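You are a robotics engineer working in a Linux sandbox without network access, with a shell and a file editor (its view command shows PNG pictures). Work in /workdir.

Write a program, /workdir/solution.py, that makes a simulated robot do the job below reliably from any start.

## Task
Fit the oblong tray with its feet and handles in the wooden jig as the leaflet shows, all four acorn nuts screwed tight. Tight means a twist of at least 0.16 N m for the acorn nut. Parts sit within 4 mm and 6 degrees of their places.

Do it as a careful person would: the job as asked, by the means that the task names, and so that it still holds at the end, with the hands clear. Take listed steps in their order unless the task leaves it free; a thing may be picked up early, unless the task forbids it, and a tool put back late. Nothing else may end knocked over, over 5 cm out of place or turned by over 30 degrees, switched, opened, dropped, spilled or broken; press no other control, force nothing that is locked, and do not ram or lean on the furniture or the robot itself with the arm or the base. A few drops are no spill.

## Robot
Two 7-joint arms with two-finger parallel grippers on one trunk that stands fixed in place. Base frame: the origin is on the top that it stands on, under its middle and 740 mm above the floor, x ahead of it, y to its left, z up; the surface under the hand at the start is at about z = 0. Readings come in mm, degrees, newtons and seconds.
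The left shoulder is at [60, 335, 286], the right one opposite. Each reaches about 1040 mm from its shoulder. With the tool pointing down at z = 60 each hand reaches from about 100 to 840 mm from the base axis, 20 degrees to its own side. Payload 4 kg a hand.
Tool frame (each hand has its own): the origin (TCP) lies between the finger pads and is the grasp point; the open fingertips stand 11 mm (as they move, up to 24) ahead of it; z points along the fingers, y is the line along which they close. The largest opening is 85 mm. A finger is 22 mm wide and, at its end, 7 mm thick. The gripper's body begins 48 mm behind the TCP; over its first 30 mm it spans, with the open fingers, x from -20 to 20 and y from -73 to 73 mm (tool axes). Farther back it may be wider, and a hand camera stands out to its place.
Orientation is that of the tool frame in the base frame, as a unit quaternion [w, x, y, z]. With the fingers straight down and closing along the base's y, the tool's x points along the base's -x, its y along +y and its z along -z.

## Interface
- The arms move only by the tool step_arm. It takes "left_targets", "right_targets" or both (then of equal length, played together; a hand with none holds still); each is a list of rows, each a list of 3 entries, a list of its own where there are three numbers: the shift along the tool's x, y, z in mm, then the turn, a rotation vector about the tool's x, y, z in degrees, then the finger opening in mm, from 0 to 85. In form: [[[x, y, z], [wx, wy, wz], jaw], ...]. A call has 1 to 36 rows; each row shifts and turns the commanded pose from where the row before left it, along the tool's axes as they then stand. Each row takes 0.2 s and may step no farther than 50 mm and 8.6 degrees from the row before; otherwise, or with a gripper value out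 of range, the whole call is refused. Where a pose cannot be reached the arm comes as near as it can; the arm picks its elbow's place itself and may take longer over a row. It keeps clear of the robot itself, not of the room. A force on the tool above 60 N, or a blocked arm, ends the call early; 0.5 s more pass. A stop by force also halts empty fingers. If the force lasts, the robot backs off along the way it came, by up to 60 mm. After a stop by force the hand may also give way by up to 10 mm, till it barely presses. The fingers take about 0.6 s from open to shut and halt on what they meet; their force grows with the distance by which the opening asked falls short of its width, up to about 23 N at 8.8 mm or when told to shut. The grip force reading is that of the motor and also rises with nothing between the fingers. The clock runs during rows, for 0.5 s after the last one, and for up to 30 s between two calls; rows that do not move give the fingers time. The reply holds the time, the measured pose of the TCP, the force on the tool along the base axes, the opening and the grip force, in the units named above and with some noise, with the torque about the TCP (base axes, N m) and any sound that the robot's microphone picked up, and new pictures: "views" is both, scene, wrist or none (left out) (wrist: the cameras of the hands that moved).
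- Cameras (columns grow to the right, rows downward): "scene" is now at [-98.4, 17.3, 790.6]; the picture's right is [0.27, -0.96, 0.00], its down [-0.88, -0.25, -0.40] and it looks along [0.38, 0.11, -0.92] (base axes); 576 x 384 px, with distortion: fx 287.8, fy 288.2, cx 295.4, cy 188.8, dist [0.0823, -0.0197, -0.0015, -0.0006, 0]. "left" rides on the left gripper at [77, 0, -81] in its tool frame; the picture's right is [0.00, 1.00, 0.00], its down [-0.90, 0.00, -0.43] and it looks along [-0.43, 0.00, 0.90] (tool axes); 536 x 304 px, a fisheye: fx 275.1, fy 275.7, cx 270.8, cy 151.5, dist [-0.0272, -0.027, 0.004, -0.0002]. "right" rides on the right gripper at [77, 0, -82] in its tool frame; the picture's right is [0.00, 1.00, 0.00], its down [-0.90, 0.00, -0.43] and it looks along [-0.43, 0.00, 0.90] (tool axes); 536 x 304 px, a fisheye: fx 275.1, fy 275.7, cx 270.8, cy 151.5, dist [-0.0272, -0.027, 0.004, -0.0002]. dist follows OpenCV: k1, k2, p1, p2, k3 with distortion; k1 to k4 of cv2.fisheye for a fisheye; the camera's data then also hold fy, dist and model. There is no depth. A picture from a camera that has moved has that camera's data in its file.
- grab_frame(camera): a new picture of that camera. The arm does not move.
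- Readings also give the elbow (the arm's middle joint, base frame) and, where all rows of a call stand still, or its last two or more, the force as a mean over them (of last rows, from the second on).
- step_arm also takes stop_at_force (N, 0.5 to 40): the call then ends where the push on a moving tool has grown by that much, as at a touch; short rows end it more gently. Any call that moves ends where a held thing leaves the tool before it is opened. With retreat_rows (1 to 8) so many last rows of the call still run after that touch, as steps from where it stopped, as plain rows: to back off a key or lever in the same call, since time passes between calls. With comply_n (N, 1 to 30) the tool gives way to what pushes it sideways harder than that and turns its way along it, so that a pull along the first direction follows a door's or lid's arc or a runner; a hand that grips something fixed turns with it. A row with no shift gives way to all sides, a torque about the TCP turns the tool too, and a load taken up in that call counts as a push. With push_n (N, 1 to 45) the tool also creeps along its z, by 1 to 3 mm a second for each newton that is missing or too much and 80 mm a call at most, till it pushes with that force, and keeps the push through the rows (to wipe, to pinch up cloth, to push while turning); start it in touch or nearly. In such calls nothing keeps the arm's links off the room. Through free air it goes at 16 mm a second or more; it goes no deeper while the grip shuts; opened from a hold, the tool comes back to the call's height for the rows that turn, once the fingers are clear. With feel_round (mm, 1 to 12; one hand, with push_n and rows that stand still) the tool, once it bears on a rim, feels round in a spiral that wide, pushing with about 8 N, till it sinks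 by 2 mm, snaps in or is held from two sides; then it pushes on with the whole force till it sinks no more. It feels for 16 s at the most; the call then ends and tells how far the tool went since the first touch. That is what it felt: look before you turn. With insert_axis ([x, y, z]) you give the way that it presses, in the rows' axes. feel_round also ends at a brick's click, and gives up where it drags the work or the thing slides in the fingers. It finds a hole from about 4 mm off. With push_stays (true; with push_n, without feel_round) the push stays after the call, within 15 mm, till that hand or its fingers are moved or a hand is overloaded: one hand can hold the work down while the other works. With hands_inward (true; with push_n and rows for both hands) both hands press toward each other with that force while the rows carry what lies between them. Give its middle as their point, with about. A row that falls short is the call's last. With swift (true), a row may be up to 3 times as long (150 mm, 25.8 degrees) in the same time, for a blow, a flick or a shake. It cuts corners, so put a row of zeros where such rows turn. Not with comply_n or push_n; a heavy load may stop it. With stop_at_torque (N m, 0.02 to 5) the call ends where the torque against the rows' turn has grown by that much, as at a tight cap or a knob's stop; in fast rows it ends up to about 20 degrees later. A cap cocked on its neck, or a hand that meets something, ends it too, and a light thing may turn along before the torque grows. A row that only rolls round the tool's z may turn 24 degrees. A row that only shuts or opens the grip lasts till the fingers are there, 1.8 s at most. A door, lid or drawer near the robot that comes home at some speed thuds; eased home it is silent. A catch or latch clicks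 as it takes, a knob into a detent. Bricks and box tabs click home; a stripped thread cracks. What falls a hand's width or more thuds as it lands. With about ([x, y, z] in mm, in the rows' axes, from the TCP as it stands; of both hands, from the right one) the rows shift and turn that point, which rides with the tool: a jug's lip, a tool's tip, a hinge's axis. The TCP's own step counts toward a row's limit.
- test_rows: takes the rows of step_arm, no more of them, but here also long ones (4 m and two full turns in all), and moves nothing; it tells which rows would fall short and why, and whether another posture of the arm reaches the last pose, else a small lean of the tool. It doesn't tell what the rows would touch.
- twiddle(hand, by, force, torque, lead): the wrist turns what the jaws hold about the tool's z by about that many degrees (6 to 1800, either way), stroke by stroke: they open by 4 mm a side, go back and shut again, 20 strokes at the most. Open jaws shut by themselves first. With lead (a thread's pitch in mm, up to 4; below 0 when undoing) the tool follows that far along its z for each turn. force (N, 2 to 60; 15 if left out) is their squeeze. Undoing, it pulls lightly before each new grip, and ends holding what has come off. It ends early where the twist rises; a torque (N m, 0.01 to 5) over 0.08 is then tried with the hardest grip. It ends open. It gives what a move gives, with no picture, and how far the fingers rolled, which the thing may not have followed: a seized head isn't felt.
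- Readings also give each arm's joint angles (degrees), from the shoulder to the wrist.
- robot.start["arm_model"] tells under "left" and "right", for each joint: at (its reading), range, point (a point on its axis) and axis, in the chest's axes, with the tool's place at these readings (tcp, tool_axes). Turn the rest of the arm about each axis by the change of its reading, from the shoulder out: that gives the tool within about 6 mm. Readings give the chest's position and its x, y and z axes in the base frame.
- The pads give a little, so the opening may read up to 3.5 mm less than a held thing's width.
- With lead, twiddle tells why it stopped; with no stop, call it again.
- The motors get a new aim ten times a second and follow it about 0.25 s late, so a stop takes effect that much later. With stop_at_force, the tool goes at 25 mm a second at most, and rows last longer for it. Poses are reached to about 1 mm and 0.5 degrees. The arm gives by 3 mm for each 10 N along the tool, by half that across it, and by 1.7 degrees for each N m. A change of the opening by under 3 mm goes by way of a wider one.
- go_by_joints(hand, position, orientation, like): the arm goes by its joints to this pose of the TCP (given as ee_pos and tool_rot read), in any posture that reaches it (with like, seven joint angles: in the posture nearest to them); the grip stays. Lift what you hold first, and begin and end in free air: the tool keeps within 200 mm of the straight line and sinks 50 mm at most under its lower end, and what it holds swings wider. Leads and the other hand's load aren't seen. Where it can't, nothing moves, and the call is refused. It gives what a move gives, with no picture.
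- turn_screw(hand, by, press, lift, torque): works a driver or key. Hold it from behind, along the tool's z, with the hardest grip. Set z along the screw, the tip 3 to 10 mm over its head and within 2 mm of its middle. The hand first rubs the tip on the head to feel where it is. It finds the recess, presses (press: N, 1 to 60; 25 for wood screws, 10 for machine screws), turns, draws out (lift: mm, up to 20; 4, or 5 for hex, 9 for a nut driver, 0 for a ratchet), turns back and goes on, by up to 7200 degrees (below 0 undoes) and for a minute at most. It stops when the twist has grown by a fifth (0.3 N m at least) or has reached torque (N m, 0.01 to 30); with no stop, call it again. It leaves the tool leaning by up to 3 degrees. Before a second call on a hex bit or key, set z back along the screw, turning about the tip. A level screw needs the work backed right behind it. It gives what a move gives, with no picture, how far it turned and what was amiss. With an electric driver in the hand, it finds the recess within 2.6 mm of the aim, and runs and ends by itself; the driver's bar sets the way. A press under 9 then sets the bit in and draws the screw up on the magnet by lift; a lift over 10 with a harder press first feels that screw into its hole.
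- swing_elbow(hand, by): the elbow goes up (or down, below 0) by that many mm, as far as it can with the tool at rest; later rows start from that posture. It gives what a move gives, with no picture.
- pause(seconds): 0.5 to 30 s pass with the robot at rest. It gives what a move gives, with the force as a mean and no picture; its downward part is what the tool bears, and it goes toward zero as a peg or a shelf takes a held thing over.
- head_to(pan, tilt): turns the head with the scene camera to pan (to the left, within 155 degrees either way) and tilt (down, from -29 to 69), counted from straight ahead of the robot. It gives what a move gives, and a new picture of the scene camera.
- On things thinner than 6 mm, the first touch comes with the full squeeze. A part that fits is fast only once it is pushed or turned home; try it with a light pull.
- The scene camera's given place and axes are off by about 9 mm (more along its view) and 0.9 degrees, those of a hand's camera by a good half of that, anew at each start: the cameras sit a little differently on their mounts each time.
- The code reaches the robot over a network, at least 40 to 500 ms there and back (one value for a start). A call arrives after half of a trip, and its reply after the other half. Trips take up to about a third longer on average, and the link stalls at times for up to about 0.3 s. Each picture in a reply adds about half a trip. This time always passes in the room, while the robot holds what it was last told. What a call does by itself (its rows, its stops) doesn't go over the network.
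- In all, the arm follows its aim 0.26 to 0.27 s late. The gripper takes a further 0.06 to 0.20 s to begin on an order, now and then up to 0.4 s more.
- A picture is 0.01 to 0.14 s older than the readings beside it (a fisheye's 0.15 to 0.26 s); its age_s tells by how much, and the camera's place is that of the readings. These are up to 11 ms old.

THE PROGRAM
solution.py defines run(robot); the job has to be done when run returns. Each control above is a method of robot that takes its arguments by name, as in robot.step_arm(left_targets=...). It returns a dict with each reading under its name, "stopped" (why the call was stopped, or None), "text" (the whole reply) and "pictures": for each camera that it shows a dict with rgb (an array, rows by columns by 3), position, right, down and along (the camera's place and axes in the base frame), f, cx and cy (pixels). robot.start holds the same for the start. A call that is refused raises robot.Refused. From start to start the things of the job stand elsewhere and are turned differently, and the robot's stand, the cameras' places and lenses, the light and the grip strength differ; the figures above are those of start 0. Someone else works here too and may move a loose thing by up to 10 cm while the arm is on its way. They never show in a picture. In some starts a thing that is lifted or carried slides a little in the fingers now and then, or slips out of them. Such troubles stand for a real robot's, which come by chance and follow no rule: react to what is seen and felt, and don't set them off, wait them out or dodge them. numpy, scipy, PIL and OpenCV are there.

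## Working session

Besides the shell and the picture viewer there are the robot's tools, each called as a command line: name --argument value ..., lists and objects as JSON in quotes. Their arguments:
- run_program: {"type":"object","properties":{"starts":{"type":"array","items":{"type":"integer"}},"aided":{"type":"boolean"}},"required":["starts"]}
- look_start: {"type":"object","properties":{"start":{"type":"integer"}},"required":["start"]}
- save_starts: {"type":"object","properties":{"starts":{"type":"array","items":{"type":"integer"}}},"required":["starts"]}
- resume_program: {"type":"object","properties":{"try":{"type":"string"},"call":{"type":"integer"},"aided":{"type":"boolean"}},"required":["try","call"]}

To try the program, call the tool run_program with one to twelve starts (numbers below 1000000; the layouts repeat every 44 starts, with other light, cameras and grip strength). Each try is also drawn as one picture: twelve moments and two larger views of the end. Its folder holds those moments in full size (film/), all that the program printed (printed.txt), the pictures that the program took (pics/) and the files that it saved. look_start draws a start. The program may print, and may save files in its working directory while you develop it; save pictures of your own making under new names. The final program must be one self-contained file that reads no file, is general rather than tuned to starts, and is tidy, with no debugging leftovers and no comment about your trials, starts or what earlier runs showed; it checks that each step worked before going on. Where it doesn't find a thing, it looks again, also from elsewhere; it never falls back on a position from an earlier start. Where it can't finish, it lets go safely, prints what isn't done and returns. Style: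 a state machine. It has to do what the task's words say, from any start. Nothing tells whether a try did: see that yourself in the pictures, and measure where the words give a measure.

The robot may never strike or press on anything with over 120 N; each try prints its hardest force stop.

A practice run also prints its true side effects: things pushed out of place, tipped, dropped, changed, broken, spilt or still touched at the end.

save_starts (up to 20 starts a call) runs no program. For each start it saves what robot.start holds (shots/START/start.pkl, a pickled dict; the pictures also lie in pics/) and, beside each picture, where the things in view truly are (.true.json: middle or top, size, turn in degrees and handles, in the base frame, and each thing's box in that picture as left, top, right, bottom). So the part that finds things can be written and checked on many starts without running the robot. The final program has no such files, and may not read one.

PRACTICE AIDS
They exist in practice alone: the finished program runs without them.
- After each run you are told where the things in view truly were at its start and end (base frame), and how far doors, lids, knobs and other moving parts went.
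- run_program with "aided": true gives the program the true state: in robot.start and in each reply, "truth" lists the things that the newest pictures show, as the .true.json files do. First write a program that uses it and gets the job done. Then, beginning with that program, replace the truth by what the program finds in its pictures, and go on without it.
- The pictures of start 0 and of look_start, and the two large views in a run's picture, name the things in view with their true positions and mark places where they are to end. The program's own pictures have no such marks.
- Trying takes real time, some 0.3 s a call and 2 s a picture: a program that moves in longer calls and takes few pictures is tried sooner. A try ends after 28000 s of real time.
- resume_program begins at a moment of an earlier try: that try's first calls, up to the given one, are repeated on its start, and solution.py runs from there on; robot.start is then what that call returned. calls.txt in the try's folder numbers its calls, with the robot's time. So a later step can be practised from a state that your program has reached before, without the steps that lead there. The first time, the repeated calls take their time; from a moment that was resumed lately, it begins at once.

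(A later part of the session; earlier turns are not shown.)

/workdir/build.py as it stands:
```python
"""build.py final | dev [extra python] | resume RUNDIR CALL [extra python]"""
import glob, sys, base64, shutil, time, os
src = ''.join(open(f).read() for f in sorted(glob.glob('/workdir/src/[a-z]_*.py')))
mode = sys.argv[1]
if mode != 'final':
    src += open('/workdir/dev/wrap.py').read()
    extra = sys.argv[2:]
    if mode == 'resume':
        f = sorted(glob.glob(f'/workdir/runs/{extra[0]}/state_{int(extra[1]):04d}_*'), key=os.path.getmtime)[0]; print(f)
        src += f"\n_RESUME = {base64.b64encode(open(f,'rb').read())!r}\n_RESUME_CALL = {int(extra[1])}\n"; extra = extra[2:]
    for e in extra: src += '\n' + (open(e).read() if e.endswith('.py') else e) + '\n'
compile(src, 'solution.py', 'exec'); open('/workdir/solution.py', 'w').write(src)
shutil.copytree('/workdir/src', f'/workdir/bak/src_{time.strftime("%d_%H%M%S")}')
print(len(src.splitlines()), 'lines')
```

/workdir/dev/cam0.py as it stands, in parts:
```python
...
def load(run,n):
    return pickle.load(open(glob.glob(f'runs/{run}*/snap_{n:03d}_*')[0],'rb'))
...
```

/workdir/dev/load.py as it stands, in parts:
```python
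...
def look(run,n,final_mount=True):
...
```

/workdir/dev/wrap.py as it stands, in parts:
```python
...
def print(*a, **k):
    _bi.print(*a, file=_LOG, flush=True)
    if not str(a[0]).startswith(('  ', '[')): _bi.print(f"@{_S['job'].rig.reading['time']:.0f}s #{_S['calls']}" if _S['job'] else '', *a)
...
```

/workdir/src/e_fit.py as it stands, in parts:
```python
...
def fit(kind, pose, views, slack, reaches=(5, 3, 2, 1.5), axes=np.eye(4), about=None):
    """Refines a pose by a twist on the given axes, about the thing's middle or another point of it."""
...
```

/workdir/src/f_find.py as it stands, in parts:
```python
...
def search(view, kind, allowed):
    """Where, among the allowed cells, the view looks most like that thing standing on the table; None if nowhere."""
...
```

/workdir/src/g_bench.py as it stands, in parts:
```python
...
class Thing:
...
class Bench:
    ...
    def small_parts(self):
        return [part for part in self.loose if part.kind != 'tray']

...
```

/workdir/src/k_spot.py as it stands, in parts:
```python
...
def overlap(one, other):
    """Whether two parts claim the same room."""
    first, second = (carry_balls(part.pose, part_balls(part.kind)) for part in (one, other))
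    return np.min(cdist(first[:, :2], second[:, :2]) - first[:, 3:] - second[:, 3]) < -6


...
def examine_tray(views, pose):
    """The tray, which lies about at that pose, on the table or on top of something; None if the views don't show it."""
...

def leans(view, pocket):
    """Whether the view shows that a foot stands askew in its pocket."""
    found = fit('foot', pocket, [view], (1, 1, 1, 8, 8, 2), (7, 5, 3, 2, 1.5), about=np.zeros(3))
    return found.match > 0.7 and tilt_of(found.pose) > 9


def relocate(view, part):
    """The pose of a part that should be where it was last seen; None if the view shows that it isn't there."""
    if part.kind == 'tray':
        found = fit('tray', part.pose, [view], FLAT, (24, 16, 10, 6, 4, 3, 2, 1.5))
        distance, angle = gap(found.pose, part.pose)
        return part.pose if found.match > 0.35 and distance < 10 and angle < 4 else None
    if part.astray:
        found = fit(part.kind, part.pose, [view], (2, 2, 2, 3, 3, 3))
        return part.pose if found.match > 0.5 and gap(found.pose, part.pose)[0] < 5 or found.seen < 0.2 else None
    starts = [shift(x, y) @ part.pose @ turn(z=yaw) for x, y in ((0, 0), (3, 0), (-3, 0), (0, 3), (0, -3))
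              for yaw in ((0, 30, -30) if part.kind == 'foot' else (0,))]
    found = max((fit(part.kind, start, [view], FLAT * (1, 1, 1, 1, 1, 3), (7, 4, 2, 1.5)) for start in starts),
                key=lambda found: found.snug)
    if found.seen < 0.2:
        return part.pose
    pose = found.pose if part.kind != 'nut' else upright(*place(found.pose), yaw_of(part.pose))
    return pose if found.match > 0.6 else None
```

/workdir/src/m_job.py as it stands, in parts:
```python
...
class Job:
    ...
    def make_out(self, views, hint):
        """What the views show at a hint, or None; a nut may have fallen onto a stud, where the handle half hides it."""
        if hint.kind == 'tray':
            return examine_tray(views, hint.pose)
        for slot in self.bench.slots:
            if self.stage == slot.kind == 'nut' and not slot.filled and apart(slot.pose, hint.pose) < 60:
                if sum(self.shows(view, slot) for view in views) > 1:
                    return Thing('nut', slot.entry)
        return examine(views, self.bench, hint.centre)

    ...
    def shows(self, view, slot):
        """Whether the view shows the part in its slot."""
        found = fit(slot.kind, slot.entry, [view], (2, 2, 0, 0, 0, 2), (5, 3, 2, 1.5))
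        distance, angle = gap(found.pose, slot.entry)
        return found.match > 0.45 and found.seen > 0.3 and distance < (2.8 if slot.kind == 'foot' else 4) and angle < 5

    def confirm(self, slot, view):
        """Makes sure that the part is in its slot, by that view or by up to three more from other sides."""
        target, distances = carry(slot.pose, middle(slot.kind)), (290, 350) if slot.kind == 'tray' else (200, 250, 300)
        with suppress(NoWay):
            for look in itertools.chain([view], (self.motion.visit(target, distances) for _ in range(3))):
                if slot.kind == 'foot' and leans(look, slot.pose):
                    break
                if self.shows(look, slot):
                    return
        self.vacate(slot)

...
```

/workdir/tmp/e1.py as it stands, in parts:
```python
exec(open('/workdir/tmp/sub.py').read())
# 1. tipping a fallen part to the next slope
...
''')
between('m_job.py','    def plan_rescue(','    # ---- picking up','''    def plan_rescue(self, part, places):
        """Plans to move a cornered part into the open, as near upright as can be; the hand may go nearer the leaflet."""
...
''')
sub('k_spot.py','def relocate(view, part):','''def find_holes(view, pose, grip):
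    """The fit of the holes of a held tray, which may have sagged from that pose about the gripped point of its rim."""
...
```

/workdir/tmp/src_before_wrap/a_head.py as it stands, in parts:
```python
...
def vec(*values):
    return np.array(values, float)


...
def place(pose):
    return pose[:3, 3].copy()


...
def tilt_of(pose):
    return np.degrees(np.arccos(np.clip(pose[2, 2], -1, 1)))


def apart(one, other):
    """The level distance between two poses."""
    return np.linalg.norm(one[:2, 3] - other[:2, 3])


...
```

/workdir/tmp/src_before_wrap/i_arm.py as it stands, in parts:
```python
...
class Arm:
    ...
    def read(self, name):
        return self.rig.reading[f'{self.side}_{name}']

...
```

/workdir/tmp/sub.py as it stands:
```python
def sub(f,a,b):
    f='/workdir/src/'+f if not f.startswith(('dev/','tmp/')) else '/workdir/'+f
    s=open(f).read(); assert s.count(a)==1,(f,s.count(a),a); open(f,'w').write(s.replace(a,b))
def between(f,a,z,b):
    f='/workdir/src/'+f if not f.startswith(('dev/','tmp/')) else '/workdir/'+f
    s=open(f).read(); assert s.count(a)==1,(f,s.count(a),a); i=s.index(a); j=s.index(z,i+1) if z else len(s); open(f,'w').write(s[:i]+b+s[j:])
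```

View /workdir/tmp/m.png

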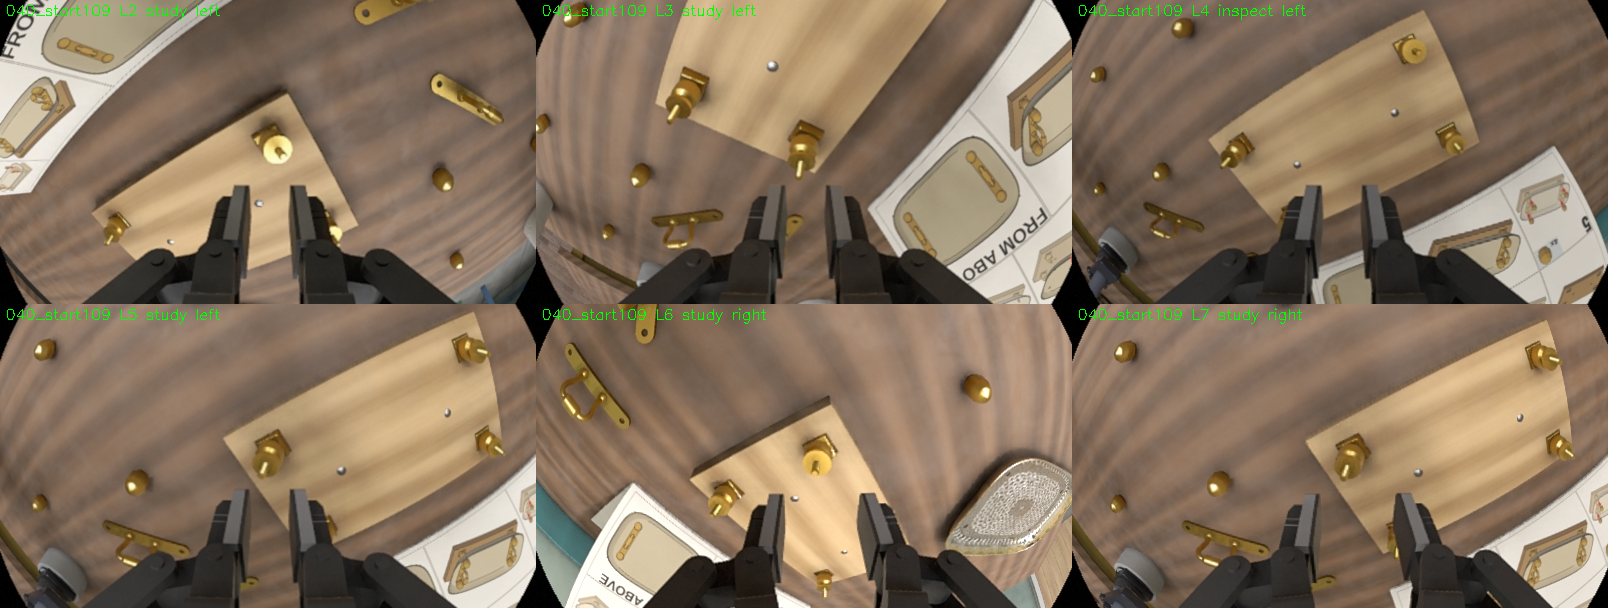

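```bash
cd /workdir && python3 - <<'E'
exec(open('/workdir/tmp/sub.py').read())
between('k_spot.py','def leans(view, pocket):','def relocate(view, part):','''def in_pocket(views, pocket):
    """The foot that the views plainly show in a pocket, be it upright or askew; else None."""
    found = fit('foot', pocket, views, (1, 1, 1, 8, 8, 2), (7, 5, 3, 2, 1.5), about=np.zeros(3))
    return Thing('foot', found.pose) if found.match > 0.7 and found.seen > 0.3 else None


''')
sub('m_job.py','''                if slot.kind == 'foot' and leans(look, slot.pose):
                    break
''','''                foot = slot.kind == 'foot' and in_pocket([look], slot.pose)
                if foot and tilt_of(foot.pose) > 9:
                    break
''')
sub('m_job.py','''        """What the views show at a hint, or None; a nut may have fallen onto a stud, where the handle half hides it."""
        if hint.kind == 'tray':
            return examine_tray(views, hint.pose)
        for slot in self.bench.slots:
            if self.stage == slot.kind == 'nut' and not slot.filled and apart(slot.pose, hint.pose) < 60:
                if sum(self.shows(view, slot) for view in views) > 1:
                    return Thing('nut', slot.entry)
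''','''        """What the views show at a hint, or None; a foot in a pocket and a nut on a stud are hard to see."""
        if hint.kind == 'tray':
            return examine_tray(views, hint.pose)
        for slot in self.bench.slots:
            distance = np.inf if slot.filled else apart(slot.pose, hint.pose)
            foot = slot.kind == 'foot' and distance < 25 and in_pocket(views, slot.pose)
            if foot and not any(part.sure and overlap(part, foot) for part in self.bench.small_parts()):
                return foot
            if self.stage == slot.kind == 'nut' and distance < 60 and sum(self.shows(view, slot) for view in views) > 1:
                return Thing('nut', slot.entry)
''')
E
grep -n "def in_pocket" -B3 -A10 src/k_spot.py; grep -n "def apart" -A4 src/*.py
cat > tmp/t3.py <<'E'
exec(open('/workdir/dev/load.py').read())
import re,glob
res=[]
for D in sorted(glob.glob('runs/039_*')+glob.glob('runs/038_*')+glob.glob('runs/036_*')+glob.glob('runs/035_*')):
    name=D.split('/')[1]
    if not glob.glob(D+'/log.txt'): continue
    for line in open(D+'/log.txt'):
        m=re.search(r'examine L\[([\d, ]+)\] at \[\s*([-\d.]+)\s+([-\d.]+).*-> (.*)',line)
        if not m: continue
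        ns=[int(x) for x in m[1].split(',')]; xy=vec(float(m[2]),float(m[3]))
        try: v0=look(name,ns[0])
        except Exception: continue
        for slot in v0.bench.slots:
            if slot.kind=='foot' and not slot.filled and np.linalg.norm(place(slot.pose)[:2]-xy)<60:
                vs=[look(name,n) for n in ns]
                f=fit('foot',slot.pose,vs,(1,1,1,8,8,2),(7,5,3,2,1.5),about=np.zeros(3))
                tr=[(t['centre'],t.get('tilt')) for t in (vs[-1].truth or []) if 'foot' in t['name'] and np.linalg.norm(vec(*t['centre'][:2])-place(slot.pose)[:2])<50]
                print(name,ns,'d%.0f m%.2f s%.2f tilt%.0f'%(np.linalg.norm(place(slot.pose)[:2]-xy),f.match,f.seen,tilt_of(f.pose)),place(slot.pose).round(0),tr,'|',m[4][:60])
ms=[]
for D in sorted(glob.glob('runs/037_*'))[:8]:
    name=D.split('/')[1]
    for n in range(1,15,2):
        try: v=look(name,n)
        except Exception: continue
        b=look(name,24).bench
        for slot in b.slots[:4]:
            f=fit('foot',slot.pose,[v],(1,1,1,8,8,2),(7,5,3,2,1.5),about=np.zeros(3))
            if f.seen>0.3: ms.append(f.match)
print(len(ms),np.sort(ms)[-8:])
E
time python3 tmp/t3.py
```

```text
280-    return max(fits, key=lambda found: support(view, 'holes', found.pose) + 1.5 * support(view, 'tray', found.pose))
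281-
282-
283:def in_pocket(views, pocket):
284-    """The foot that the views plainly show in a pocket, be it upright or askew; else None."""
285-    found = fit('foot', pocket, views, (1, 1, 1, 8, 8, 2), (7, 5, 3, 2, 1.5), about=np.zeros(3))
286-    return Thing('foot', found.pose) if found.match > 0.7 and found.seen > 0.3 else None
287-
288-
289-def relocate(view, part):
290-    """The pose of a part that should be where it was last seen; None if the view shows that it isn't there."""
291-    if part.kind == 'tray':
292-        found = fit('tray', part.pose, [view], FLAT, (24, 16, 10, 6, 4, 3, 2, 1.5))
293-        distance, angle = gap(found.pose, part.pose)
src/a_head.py:83:def apart(one, other):
src/a_head.py-84-    """The level distance between two poses."""
src/a_head.py-85-    return np.linalg.norm(one[:2, 3] - other[:2, 3])
src/a_head.py-86-
src/a_head.py-87-
036_start66 [23, 24] d29 m0.03 s0.92 tilt10 [331. 152.  11.] [] | foot (283.5 140.6 29.4 y-165.4 t90.0) q0.88 err[-1.2 -0.3 -0
036_start69 [21, 22] d34 m0.06 s1.00 tilt15 [701.  71.  11.] [] | foot (656.2 64.0 29.4 y-131.4 t90.0) q0.94 err[-1.4 -0.6 -0.
036_start72 [42, 43] d39 m0.03 s0.79 tilt2 [ 432. -102.   11.] [] | foot (483.3 -152.9 11.4 y-93.7 t90.0) q0.87 err[-1.2 -0.4 -0
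039_start103 [56, 57] d4 m0.29 s1.00 tilt8 [553.  21.  11.] [([538.0, 34.0, 30.0], 80)] | foot (559.3 23.5 25.2 y81.3 t81.0) q0.90 err[0.2 -0.8 -1.1 y
039_start103 [65, 66] d40 m0.12 s0.74 tilt8 [553.  21.  11.] [] | foot (581.7 53.4 11.4 y79.0 t90.0) q0.86 err[1.2 0.5 -0.6 y0
039_start103 [87, 88] d31 m0.02 s1.00 tilt9 [349. -83.  11.] [([320.0, -95.0, 42.0], 0)] | foot (320.7 -95.0 18.0 y-0.9 t0.0) q0.80 err[0.7 -0.0 -0.5 y
039_start104 [38, 39] d1 m0.23 s1.00 tilt10 [431. 201.  11.] [([427.0, 225.0, 30.0], 90)] | foot (429.1 201.2 29.4 y98.5 t90.0) q0.82 err[-1.4 -0.6 -0.6
039_start105 [47, 48] d42 m0.02 s0.82 tilt1 [332.  53.  11.] [([327.0, 9.0, 42.0], 0)] | foot (327.2 10.0 18.0 y14.7 t0.0) q0.89 err[0.2 1.0 -0.5 y-0
039_start106 [22, 23] d44 m0.03 s1.00 tilt3 [383.  48.  11.] [([422.0, 29.0, 24.0], 0)] | foot (423.1 28.8 0.0 y92.2 t0.0) q0.74 err[1.1 -0.2 -0.5 y-2
039_start106 [26, 27] d3 m0.14 s1.00 tilt11 [279. 252.  11.] [([279.0, 218.0, 30.0], 90)] | foot (284.8 241.3 29.4 y-104.0 t90.0) q0.85 err[0.1 0.5 -0.6
039_start106 [39, 40] d39 m0.08 s1.00 tilt4 [383. 252.  11.] [([397.0, 216.0, 42.0], 0)] | foot (398.3 216.6 18.0 y-11.3 t0.0) q0.95 err[1.3 0.6 -0.5 y
039_start108 [26, 27] d44 m0.07 s0.80 tilt11 [448.  21.  11.] [([483.0, 49.0, 42.0], 0)] | foot (483.8 48.1 18.0 y27.2 t0.0) q0.93 err[0.8 -0.9 -0.5 y2
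176 [0.37 0.4  0.41 0.42 0.45 0.48 0.49 0.62]
real	0m13.763s
user	0m9.521s
sys	0m0.277s
```

```bash
cd /workdir && python3 build.py resume 039_start109 462 "def _STOP(job, name): return job.stage == 'tray' and all(s.filled for s in job.bench.slots[:4]) and not job.upset and job.mishaps > 1 and name == 'approach' or job.stage == 'handle' or job.rig.reading['time'] > 1020"
```

```text
/workdir/runs/039_start109/state_0462_take_stock.pkl
2623 lines
```

resume_program --try "039_start109" --call 462 --aided true

```text
start 109: the program ran to its end; ended at 947 s after 169 calls; force stops 0; side effects: none; picture: runs/041_start109/film.png
truly, at the start (base frame, mm): tray foot middle [239.0, 61.0, 24.0], turned 48.0 degrees; tray foot middle [569.0, 169.0, 24.0], turned 33.0 degrees; tray foot middle [211.0, -145.0, 24.0], turned -73.0 degrees; tray foot middle [291.0, -133.0, 24.0], turned -158.0 degrees; oblong tray middle [938.0, 37.0, 12.0], turned 3.0 degrees; tray handle middle [440.0, -140.0, 25.0], turned -73.0 degrees; tray handle middle [351.0, 12.0, 25.0], turned -84.0 degrees; acorn nut middle [367.0, -68.0, 15.0], turned 39.0 degrees; acorn nut middle [464.0, 174.0, 15.0], turned 89.0 degrees; acorn nut middle [111.0, 116.0, 15.0], turned 115.0 degrees; acorn nut middle [296.0, 242.0, 15.0], turned 115.0 degrees; leaflet middle [598.0, -291.0, 133.0], turned -179.0 degrees
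truly, at the end (base frame, mm): tray foot middle [652.0, -82.0, 35.0], turned 0.0 degrees; tray foot middle [448.0, -82.0, 35.0], turned 0.0 degrees; tray foot middle [652.0, 22.0, 35.0], turned 1.0 degrees; tray foot middle [448.0, 22.0, 35.0], turned 180.0 degrees; oblong tray middle [724.0, 245.0, 12.0], turned 45.0 degrees; tray handle middle [271.0, -138.0, 25.0], turned -90.0 degrees; tray handle middle [242.0, -11.0, 25.0], turned -135.0 degrees; acorn nut middle [306.0, 56.0, 15.0], turned 83.0 degrees; acorn nut middle [464.0, 174.0, 15.0], turned 89.0 degrees; acorn nut middle [111.0, 116.0, 15.0], turned 115.0 degrees; acorn nut middle [296.0, 242.0, 15.0], turned 115.0 degrees
@728s #471 the foot 1 has not stayed in its place
@750s #485 the foot 2 has not stayed in its place
@947s #631 not done: tray, handle 1, handle 2, nut 1, nut 2, nut 3, nut 4
@947s #631 END 947s calls 631 looks 30 cpu 13 mishaps 2
```

```bash
cd /workdir && python3 build.py final && python3 tmp/unused.py; awk 'length>120' solution.py; grep -n "truth\|open(\|pickle\|_STOP" solution.py; python3 -c "import ast;ast.parse(open('solution.py').read())"; cp solution.py bak/final_1.py; md5sum solution.py
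```

```text
2492 lines
unused ['_', '__init__']
undefined []
13ad7ffe0e66d67ecc70c86c2d2a5095  solution.py
```

run_program --starts '[30,31,32,33,34,35,36,37,38,39]' --aided false

```text
start 30: the program ran to its end; ended at 1311 s after 531 calls; force stops 0; side effects: none; picture: runs/042_start30/film.png
truly, at the start (base frame, mm): tray foot middle [307.0, 100.0, 24.0], turned 75.0 degrees; tray foot middle [265.0, -104.0, 24.0], turned 133.0 degrees; tray foot middle [264.0, 22.0, 24.0], turned 99.0 degrees; tray foot middle [366.0, 64.0, 24.0], turned 104.0 degrees; oblong tray middle [878.0, 121.0, 12.0], turned 30.0 degrees; tray handle middle [291.0, -194.0, 25.0], turned 98.0 degrees; tray handle middle [137.0, -2.0, 25.0], turned -83.0 degrees; acorn nut middle [359.0, -14.0, 15.0], turned -144.0 degrees; acorn nut middle [192.0, -104.0, 15.0], turned -12.0 degrees; acorn nut middle [208.0, 79.0, 15.0], turned -105.0 degrees; acorn nut middle [455.0, 153.0, 15.0], turned 175.0 degrees; leaflet middle [635.0, -224.0, 133.0], turned 178.0 degrees
truly, at the end (base frame, mm): tray foot middle [448.0, 22.0, 35.0], turned 88.0 degrees; tray foot middle [448.0, -82.0, 35.0], turned 88.0 degrees; oblong tray middle [549.0, -30.0, 55.0], turned 0.0 degrees; tray handle middle [447.0, -30.0, 71.0], turned 180.0 degrees; tray handle middle [651.0, -31.0, 71.0], turned 0.0 degrees; acorn nut middle [448.0, -82.0, 64.0], turned 62.0 degrees; acorn nut middle [652.0, -82.0, 64.0], turned 173.0 degrees; acorn nut middle [652.0, 22.0, 64.0], turned -123.0 degrees; acorn nut middle [448.0, 22.0, 64.0], turned -173.0 degrees
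the tray is fitted and its four nuts are tight

start 31: the program ran to its end; ended at 1777 s after 768 calls; force stops 0; side effects: none; picture: runs/042_start31/film.png
truly, at the start (base frame, mm): tray foot middle [304.0, 32.0, 24.0], turned -63.0 degrees; tray foot middle [207.0, -1.0, 24.0], turned -57.0 degrees; tray foot middle [370.0, 35.0, 24.0], turned -41.0 degrees; tray foot middle [123.0, -86.0, 24.0], turned -57.0 degrees; oblong tray middle [839.0, 116.0, 12.0], turned 114.0 degrees; tray handle middle [300.0, -104.0, 25.0], turned 90.0 degrees; tray handle middle [129.0, 164.0, 25.0], turned -167.0 degrees; acorn nut middle [199.0, -57.0, 15.0], turned -63.0 degrees; acorn nut middle [424.0, 24.0, 15.0], turned -63.0 degrees; acorn nut middle [345.0, 88.0, 15.0], turned -1.0 degrees; acorn nut middle [258.0, -171.0, 15.0], turned -45.0 degrees; leaflet middle [532.0, -274.0, 133.0], turned -166.0 degrees
truly, at the end (base frame, mm): oblong tray middle [600.0, 19.0, 55.0], turned -180.0 degrees; tray handle middle [702.0, 20.0, 71.0], turned -180.0 degrees; tray handle middle [498.0, 19.0, 71.0], turned -180.0 degrees; acorn nut middle [498.0, 72.0, 64.0], turned -5.0 degrees; acorn nut middle [702.0, 72.0, 64.0], turned 22.0 degrees; acorn nut middle [702.0, -32.0, 64.0], turned -81.0 degrees; acorn nut middle [498.0, -32.0, 64.0], turned -121.0 degrees
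the foot has slipped out of the fingers
the foot has slipped out of the fingers
the tray has slipped out of the fingers
the tray is fitted and its four nuts are tight

start 32: the program ran to its end; ended at 1690 s after 840 calls; force stops 0; side effects: none; picture: runs/042_start32/film.png
truly, at the start (base frame, mm): tray foot middle [431.0, -223.0, 24.0], turned -23.0 degrees; tray foot middle [526.0, -15.0, 24.0], turned -120.0 degrees; tray foot middle [184.0, -206.0, 24.0], turned 124.0 degrees; tray foot middle [176.0, -30.0, 24.0], turned -161.0 degrees; oblong tray middle [228.0, 515.0, 12.0], turned -172.0 degrees; tray handle middle [287.0, -95.0, 25.0], turned -7.0 degrees; tray handle middle [367.0, -185.0, 25.0], turned 158.0 degrees; acorn nut middle [553.0, -160.0, 15.0], turned 91.0 degrees; acorn nut middle [435.0, 167.0, 15.0], turned -61.0 degrees; acorn nut middle [476.0, -95.0, 15.0], turned 130.0 degrees; acorn nut middle [369.0, -344.0, 15.0], turned -39.0 degrees; leaflet middle [621.0, 236.0, 133.0], turned -90.0 degrees
truly, at the end (base frame, mm): oblong tray middle [330.0, 150.0, 55.0], turned 90.0 degrees; tray handle middle [330.0, 252.0, 71.0], turned 90.0 degrees; tray handle middle [331.0, 48.0, 71.0], turned 90.0 degrees; acorn nut middle [278.0, 48.0, 64.0], turned 100.0 degrees; acorn nut middle [278.0, 252.0, 64.0], turned 123.0 degrees; acorn nut middle [382.0, 252.0, 64.0], turned 131.0 degrees; acorn nut middle [382.0, 48.0, 64.0], turned -27.0 degrees
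the tray is not where it was
the tray sags in the fingers
the foot 3 has not stayed in its place
the handle has slipped out of the fingers
the handle has slipped out of the fingers
the handle has slipped out of the fingers
the tray is fitted and its four nuts are tight

start 33: the program ran to its end; ended at 1289 s after 624 calls; force stops 0; side effects: none; picture: runs/042_start33/film.png
truly, at the start (base frame, mm): tray foot middle [205.0, -356.0, 24.0], turned 96.0 degrees; tray foot middle [426.0, -149.0, 24.0], turned 103.0 degrees; tray foot middle [244.0, -252.0, 24.0], turned 159.0 degrees; tray foot middle [543.0, -133.0, 24.0], turned -48.0 degrees; oblong tray middle [262.0, 316.0, 12.0], turned 71.0 degrees; tray handle middle [538.0, -63.0, 25.0], turned -63.0 degrees; tray handle middle [545.0, -357.0, 25.0], turned 42.0 degrees; acorn nut middle [492.0, -175.0, 15.0], turned -159.0 degrees; acorn nut middle [390.0, -410.0, 15.0], turned -100.0 degrees; acorn nut middle [173.0, -184.0, 15.0], turned -178.0 degrees; acorn nut middle [223.0, -194.0, 15.0], turned -88.0 degrees; leaflet middle [716.0, -18.0, 133.0], turned -92.0 degrees
truly, at the end (base frame, mm): tray foot middle [328.0, -102.0, 35.0], turned -180.0 degrees; oblong tray middle [380.0, 0.0, 55.0], turned 90.0 degrees; tray handle middle [380.0, 102.0, 71.0], turned -90.0 degrees; tray handle middle [380.0, -102.0, 71.0], turned 90.0 degrees; acorn nut middle [328.0, 102.0, 64.0], turned -107.0 degrees; acorn nut middle [432.0, -102.0, 64.0], turned -120.0 degrees; acorn nut middle [328.0, -102.0, 64.0], turned -170.0 degrees; acorn nut middle [432.0, 102.0, 64.0], turned -94.0 degrees
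the handle has slipped out of the fingers
the tray is fitted and its four nuts are tight

start 34: the program ran to its end; ended at 1411 s after 578 calls; force stops 0; side effects: none; picture: runs/042_start34/film.png
truly, at the start (base frame, mm): tray foot middle [479.0, -93.0, 24.0], turned 74.0 degrees; tray foot middle [220.0, -150.0, 24.0], turned 86.0 degrees; tray foot middle [266.0, -134.0, 24.0], turned 37.0 degrees; tray foot middle [156.0, -262.0, 24.0], turned -67.0 degrees; oblong tray middle [368.0, 510.0, 12.0], turned -137.0 degrees; tray handle middle [514.0, 41.0, 25.0], turned 136.0 degrees; tray handle middle [366.0, -240.0, 25.0], turned -152.0 degrees; acorn nut middle [556.0, -190.0, 15.0], turned 105.0 degrees; acorn nut middle [272.0, -70.0, 15.0], turned 105.0 degrees; acorn nut middle [262.0, -19.0, 15.0], turned 102.0 degrees; acorn nut middle [335.0, -133.0, 15.0], turned 44.0 degrees; leaflet middle [693.0, 189.0, 133.0], turned -90.0 degrees
truly, at the end (base frame, mm): oblong tray middle [380.0, 100.0, 55.0], turned -90.0 degrees; tray handle middle [380.0, 201.0, 71.0], turned 90.0 degrees; tray handle middle [380.0, -2.0, 71.0], turned -90.0 degrees; acorn nut middle [432.0, -2.0, 64.0], turned 22.0 degrees; acorn nut middle [328.0, 202.0, 64.0], turned -164.0 degrees; acorn nut middle [432.0, 202.0, 64.0], turned 38.0 degrees; acorn nut middle [328.0, -2.0, 64.0], turned 51.0 degrees
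the tray is fitted and its four nuts are tight

start 35: the program ran to its end; ended at 1235 s after 536 calls; force stops 0; side effects: none; picture: runs/042_start35/film.png
truly, at the start (base frame, mm): tray foot middle [424.0, 259.0, 24.0], turned 139.0 degrees; tray foot middle [584.0, 197.0, 24.0], turned -87.0 degrees; tray foot middle [278.0, -130.0, 24.0], turned -83.0 degrees; tray foot middle [193.0, -24.0, 24.0], turned 85.0 degrees; oblong tray middle [949.0, 95.0, 12.0], turned 151.0 degrees; tray handle middle [348.0, -39.0, 25.0], turned 32.0 degrees; tray handle middle [100.0, 125.0, 25.0], turned 32.0 degrees; acorn nut middle [223.0, 57.0, 15.0], turned 22.0 degrees; acorn nut middle [237.0, -54.0, 15.0], turned -29.0 degrees; acorn nut middle [251.0, 232.0, 15.0], turned 112.0 degrees; acorn nut middle [570.0, 131.0, 15.0], turned -144.0 degrees; leaflet middle [546.0, -312.0, 133.0], turned -179.0 degrees
truly, at the end (base frame, mm): tray foot middle [498.0, 72.0, 35.0], turned -91.0 degrees; tray foot middle [498.0, -32.0, 35.0], turned 88.0 degrees; oblong tray middle [601.0, 20.0, 55.0], turned -180.0 degrees; tray handle middle [702.0, 19.0, 71.0], turned -180.0 degrees; tray handle middle [499.0, 20.0, 71.0], turned 0.0 degrees; acorn nut middle [498.0, 72.0, 64.0], turned -58.0 degrees; acorn nut middle [702.0, -32.0, 64.0], turned -144.0 degrees; acorn nut middle [498.0, -32.0, 64.0], turned 83.0 degrees; acorn nut middle [702.0, 72.0, 64.0], turned -78.0 degrees
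go_by_joints was refused: it found no way there; nothing moved
go_by_joints was refused: it found no way there; nothing moved
the tray is fitted and its four nuts are tight

start 36: the program ran to its end; ended at 1468 s after 648 calls; force stops 0; side effects: none; picture: runs/042_start36/film.png
truly, at the start (base frame, mm): tray foot middle [207.0, -218.0, 24.0], turned 175.0 degrees; tray foot middle [519.0, 127.0, 24.0], turned -118.0 degrees; tray foot middle [426.0, 275.0, 24.0], turned -150.0 degrees; tray foot middle [331.0, 138.0, 24.0], turned 78.0 degrees; oblong tray middle [930.0, 40.0, 12.0], turned 5.0 degrees; tray handle middle [339.0, -100.0, 25.0], turned -23.0 degrees; tray handle middle [327.0, -241.0, 25.0], turned -48.0 degrees; acorn nut middle [175.0, 18.0, 15.0], turned -113.0 degrees; acorn nut middle [326.0, 186.0, 15.0], turned -34.0 degrees; acorn nut middle [425.0, 122.0, 15.0], turned 168.0 degrees; acorn nut middle [155.0, 123.0, 15.0], turned 98.0 degrees; leaflet middle [648.0, -295.0, 133.0], turned -161.0 degrees
truly, at the end (base frame, mm): oblong tray middle [550.0, -31.0, 55.0], turned 0.0 degrees; tray handle middle [448.0, -30.0, 71.0], turned 1.0 degrees; tray handle middle [652.0, -30.0, 71.0], turned -180.0 degrees; acorn nut middle [448.0, 22.0, 64.0], turned -140.0 degrees; acorn nut middle [652.0, -82.0, 64.0], turned -129.0 degrees; acorn nut middle [448.0, -82.0, 64.0], turned 61.0 degrees; acorn nut middle [652.0, 22.0, 64.0], turned 104.0 degrees
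the nut has slipped out of the fingers
the fingers have missed the nut
the tray is fitted and its four nuts are tight

start 37: the program ran to its end; ended at 1158 s after 538 calls; force stops 0; side effects: none; picture: runs/042_start37/film.png
truly, at the start (base frame, mm): tray foot middle [458.0, -139.0, 24.0], turned 54.0 degrees; tray foot middle [555.0, -155.0, 24.0], turned 3.0 degrees; tray foot middle [239.0, 95.0, 24.0], turned 134.0 degrees; tray foot middle [122.0, -146.0, 24.0], turned 58.0 degrees; oblong tray middle [885.0, 55.0, 12.0], turned -62.0 degrees; tray handle middle [328.0, -75.0, 25.0], turned 37.0 degrees; tray handle middle [452.0, 107.0, 25.0], turned 40.0 degrees; acorn nut middle [615.0, 89.0, 15.0], turned -89.0 degrees; acorn nut middle [146.0, -3.0, 15.0], turned 37.0 degrees; acorn nut middle [171.0, 93.0, 15.0], turned -89.0 degrees; acorn nut middle [313.0, 39.0, 15.0], turned -131.0 degrees; leaflet middle [596.0, -351.0, 133.0], turned -177.0 degrees
truly, at the end (base frame, mm): oblong tray middle [550.0, -29.0, 55.0], turned 0.0 degrees; tray handle middle [448.0, -30.0, 71.0], turned 0.0 degrees; tray handle middle [652.0, -31.0, 71.0], turned 0.0 degrees; acorn nut middle [652.0, 22.0, 64.0], turned -57.0 degrees; acorn nut middle [448.0, -82.0, 64.0], turned 45.0 degrees; acorn nut middle [448.0, 22.0, 64.0], turned -84.0 degrees; acorn nut middle [652.0, -82.0, 64.0], turned 52.0 degrees
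the tray is fitted and its four nuts are tight

start 38: the program ran to its end; ended at 1222 s after 566 calls; force stops 0; side effects: none; picture: runs/042_start38/film.png
truly, at the start (base frame, mm): tray foot middle [293.0, -103.0, 24.0], turned 22.0 degrees; tray foot middle [580.0, -155.0, 24.0], turned 174.0 degrees; tray foot middle [299.0, 72.0, 24.0], turned 131.0 degrees; tray foot middle [241.0, 268.0, 24.0], turned 103.0 degrees; oblong tray middle [792.0, 105.0, 12.0], turned -42.0 degrees; tray handle middle [112.0, -113.0, 25.0], turned -34.0 degrees; tray handle middle [400.0, 242.0, 25.0], turned -110.0 degrees; acorn nut middle [288.0, -37.0, 15.0], turned 126.0 degrees; acorn nut middle [127.0, 70.0, 15.0], turned -109.0 degrees; acorn nut middle [377.0, -83.0, 15.0], turned 59.0 degrees; acorn nut middle [222.0, -121.0, 15.0], turned -115.0 degrees; leaflet middle [536.0, -357.0, 133.0], turned -176.0 degrees
truly, at the end (base frame, mm): tray foot middle [448.0, 22.0, 35.0], turned 89.0 degrees; oblong tray middle [550.0, -30.0, 55.0], turned 0.0 degrees; tray handle middle [448.0, -30.0, 71.0], turned 0.0 degrees; tray handle middle [652.0, -30.0, 71.0], turned 180.0 degrees; acorn nut middle [652.0, -82.0, 64.0], turned 11.0 degrees; acorn nut middle [448.0, -82.0, 64.0], turned -130.0 degrees; acorn nut middle [652.0, 22.0, 64.0], turned -126.0 degrees; acorn nut middle [448.0, 22.0, 64.0], turned -109.0 degrees
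the nut 1 does not go in
the tray is fitted and its four nuts are tight

start 39: the program ran to its end; ended at 1374 s after 581 calls; force stops 0; side effects: none; picture: runs/042_start39/film.png
truly, at the start (base frame, mm): tray foot middle [466.0, -284.0, 24.0], turned -116.0 degrees; tray foot middle [492.0, -186.0, 24.0], turned -104.0 degrees; tray foot middle [110.0, -259.0, 24.0], turned 28.0 degrees; tray foot middle [268.0, -177.0, 24.0], turned 179.0 degrees; oblong tray middle [293.0, 356.0, 12.0], turned -116.0 degrees; tray handle middle [513.0, -7.0, 25.0], turned -19.0 degrees; tray handle middle [362.0, -238.0, 25.0], turned 111.0 degrees; acorn nut middle [285.0, -134.0, 15.0], turned -20.0 degrees; acorn nut middle [238.0, 44.0, 15.0], turned 13.0 degrees; acorn nut middle [297.0, -311.0, 15.0], turned -42.0 degrees; acorn nut middle [236.0, -110.0, 15.0], turned 150.0 degrees; leaflet middle [704.0, 54.0, 133.0], turned -90.0 degrees
truly, at the end (base frame, mm): oblong tray middle [379.0, 50.0, 55.0], turned -90.0 degrees; tray handle middle [379.0, 152.0, 71.0], turned 90.0 degrees; tray handle middle [380.0, -52.0, 71.0], turned 90.0 degrees; acorn nut middle [328.0, 152.0, 64.0], turned 54.0 degrees; acorn nut middle [432.0, 152.0, 64.0], turned -92.0 degrees; acorn nut middle [432.0, -52.0, 64.0], turned -67.0 degrees; acorn nut middle [328.0, -52.0, 64.0], turned 155.0 degrees
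the tray is fitted and its four nuts are tight
```

```bash
cd /workdir && md5sum solution.py bak/final_1.py && ls runs/042_start31 runs/042_start31/film && python3 - <<'E'
from PIL import Image
im=Image.open('/workdir/runs/042_start31/film.png'); print(im.size)
E
for s in 30 31 32 33 34 35 36 37 38 39; do echo "== $s: twiddles $(grep -c twiddle runs/042_start$s/calls.txt)"; done; grep twiddle runs/042_start31/calls.txt | head -5
```

```text
13ad7ffe0e66d67ecc70c86c2d2a5095  solution.py
13ad7ffe0e66d67ecc70c86c2d2a5095  bak/final_1.py
runs/042_start31:
calls.txt
film
film.png
pics
printed.txt
solution.py

runs/042_start31/film:
00_0s.png
01_47s.png
02_95s.png
03_160s.png
04_258s.png
05_403s.png
06_636s.png
07_787s.png
08_976s.png
09_1216s.png
10_1501s.png
11_1777s.png
(1280, 1000)
== 30: twiddles 15
== 31: twiddles 11
== 32: twiddles 13
== 33: twiddles 8
== 34: twiddles 7
== 35: twiddles 8
== 36: twiddles 8
== 37: twiddles 6
== 38: twiddles 4
== 39: twiddles 7
608 1193.9 s twiddle
652 1375.0 s twiddle
695 1533.1 s twiddle
698 1548.8 s twiddle
736 1624.6 s twiddle
```

View /workdir/runs/042_start32/film.png

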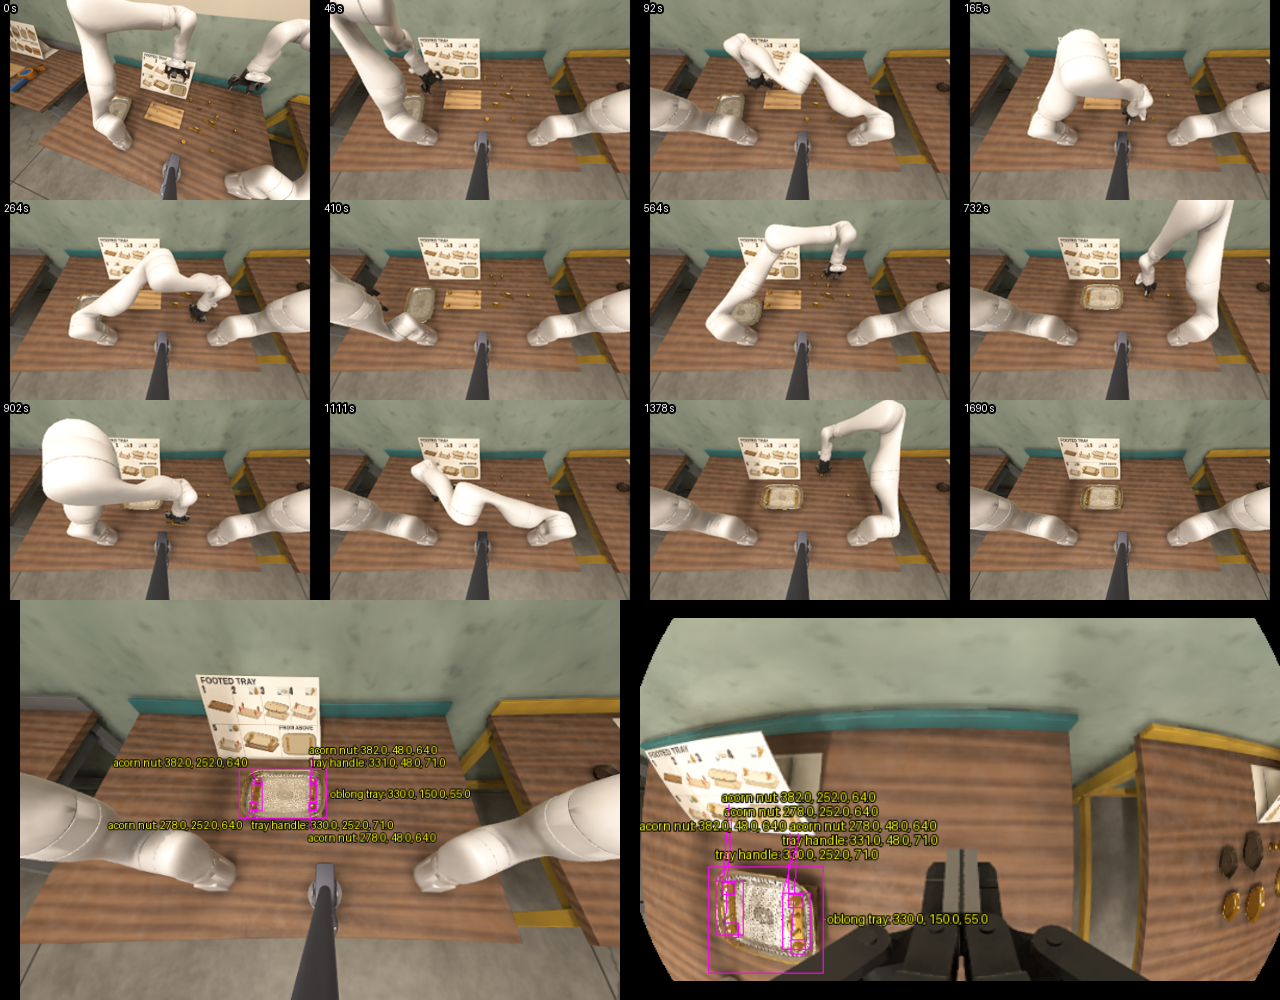

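```bash
cd /workdir && python3 - <<'E'
from PIL import Image, ImageDraw
import glob
out=Image.new('RGB',(4*480,3*320))
for i,s in enumerate(range(30,40)):
    f=sorted(glob.glob(f'runs/042_start{s}/film/11_*'))[0]
    im=Image.open(f).convert('RGB'); w,h=im.size
    im=im.crop((int(w*.17),int(h*.08),int(w*.83),int(h*.74))).resize((480,320),Image.LANCZOS)
    ImageDraw.Draw(im).text((5,5),str(s),fill=(0,255,0))
    out.paste(im,((i%4)*480,(i//4)*320))
out.save('tmp/ends.png')
E
cat runs/042_start3*/printed.txt | sort | uniq -c
```

```text
      2 go_by_joints was refused: it found no way there; nothing moved
      1 the fingers have missed the nut
      1 the foot 3 has not stayed in its place
      2 the foot has slipped out of the fingers
      4 the handle has slipped out of the fingers
      1 the nut 1 does not go in
      1 the nut has slipped out of the fingers
      1 the tray has slipped out of the fingers
     10 the tray is fitted and its four nuts are tight
      1 the tray is not where it was
      1 the tray sags in the fingers
```

View /workdir/tmp/ends.png

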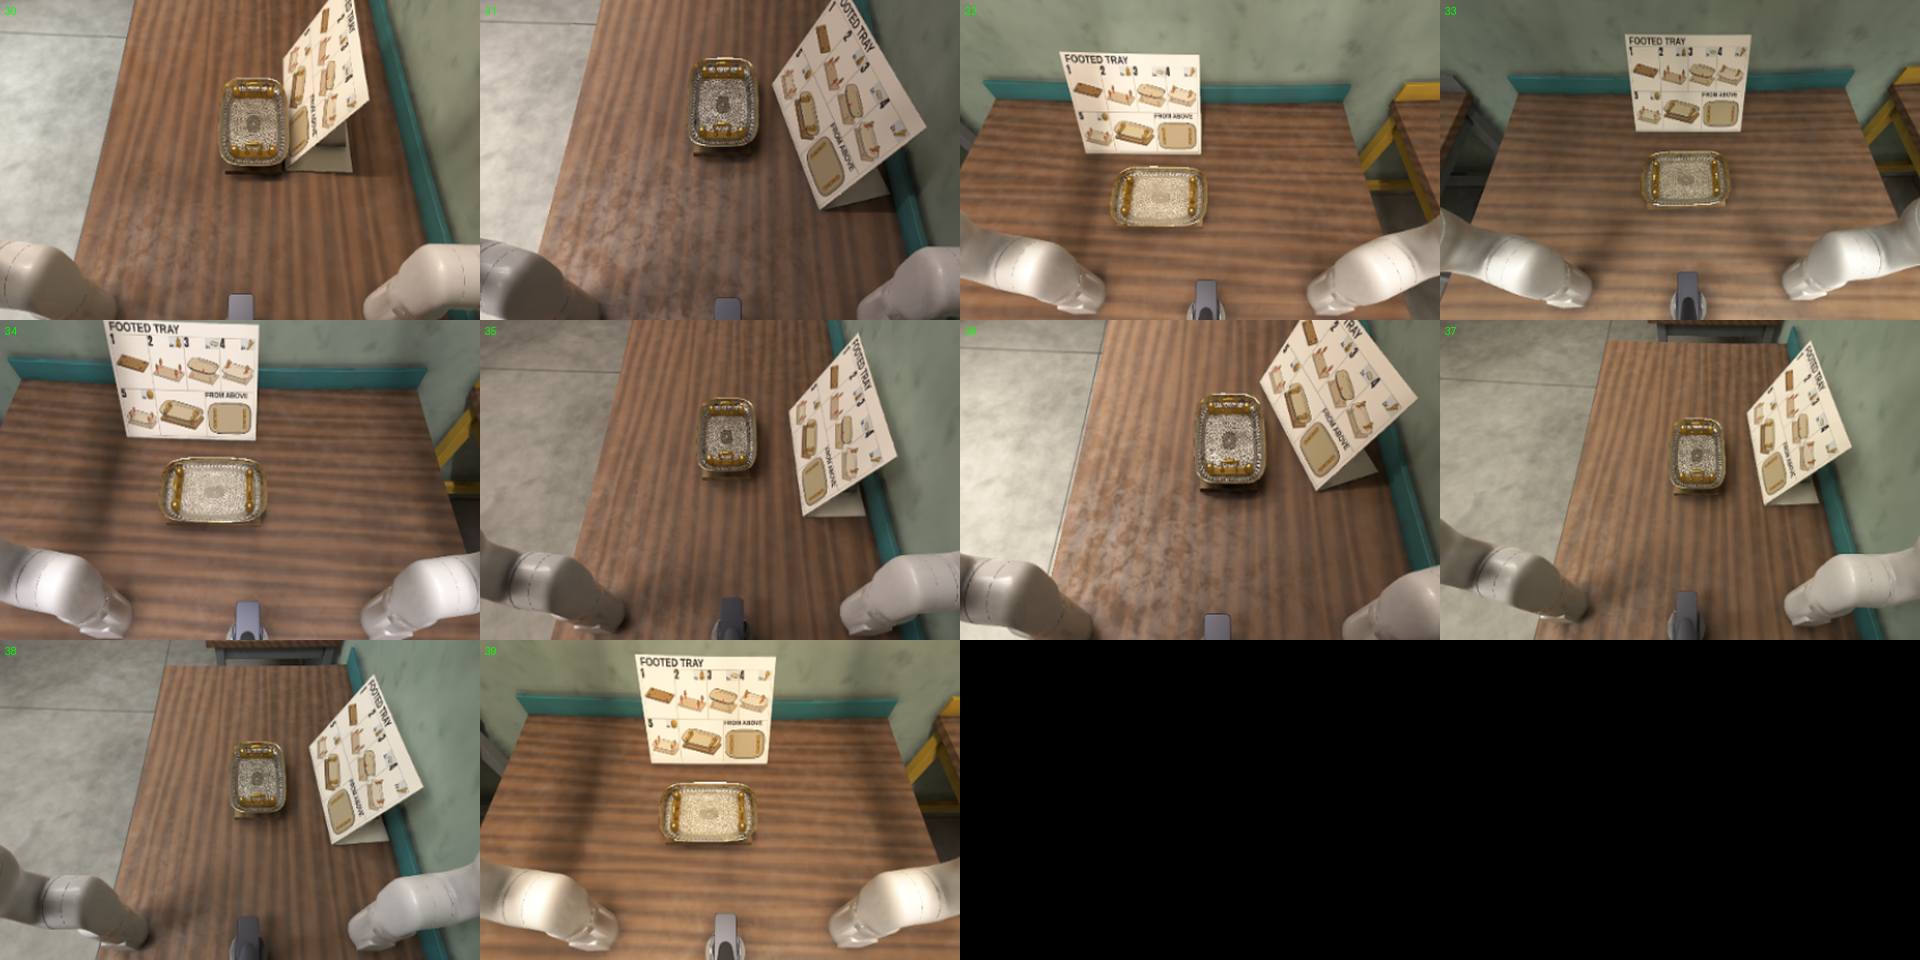

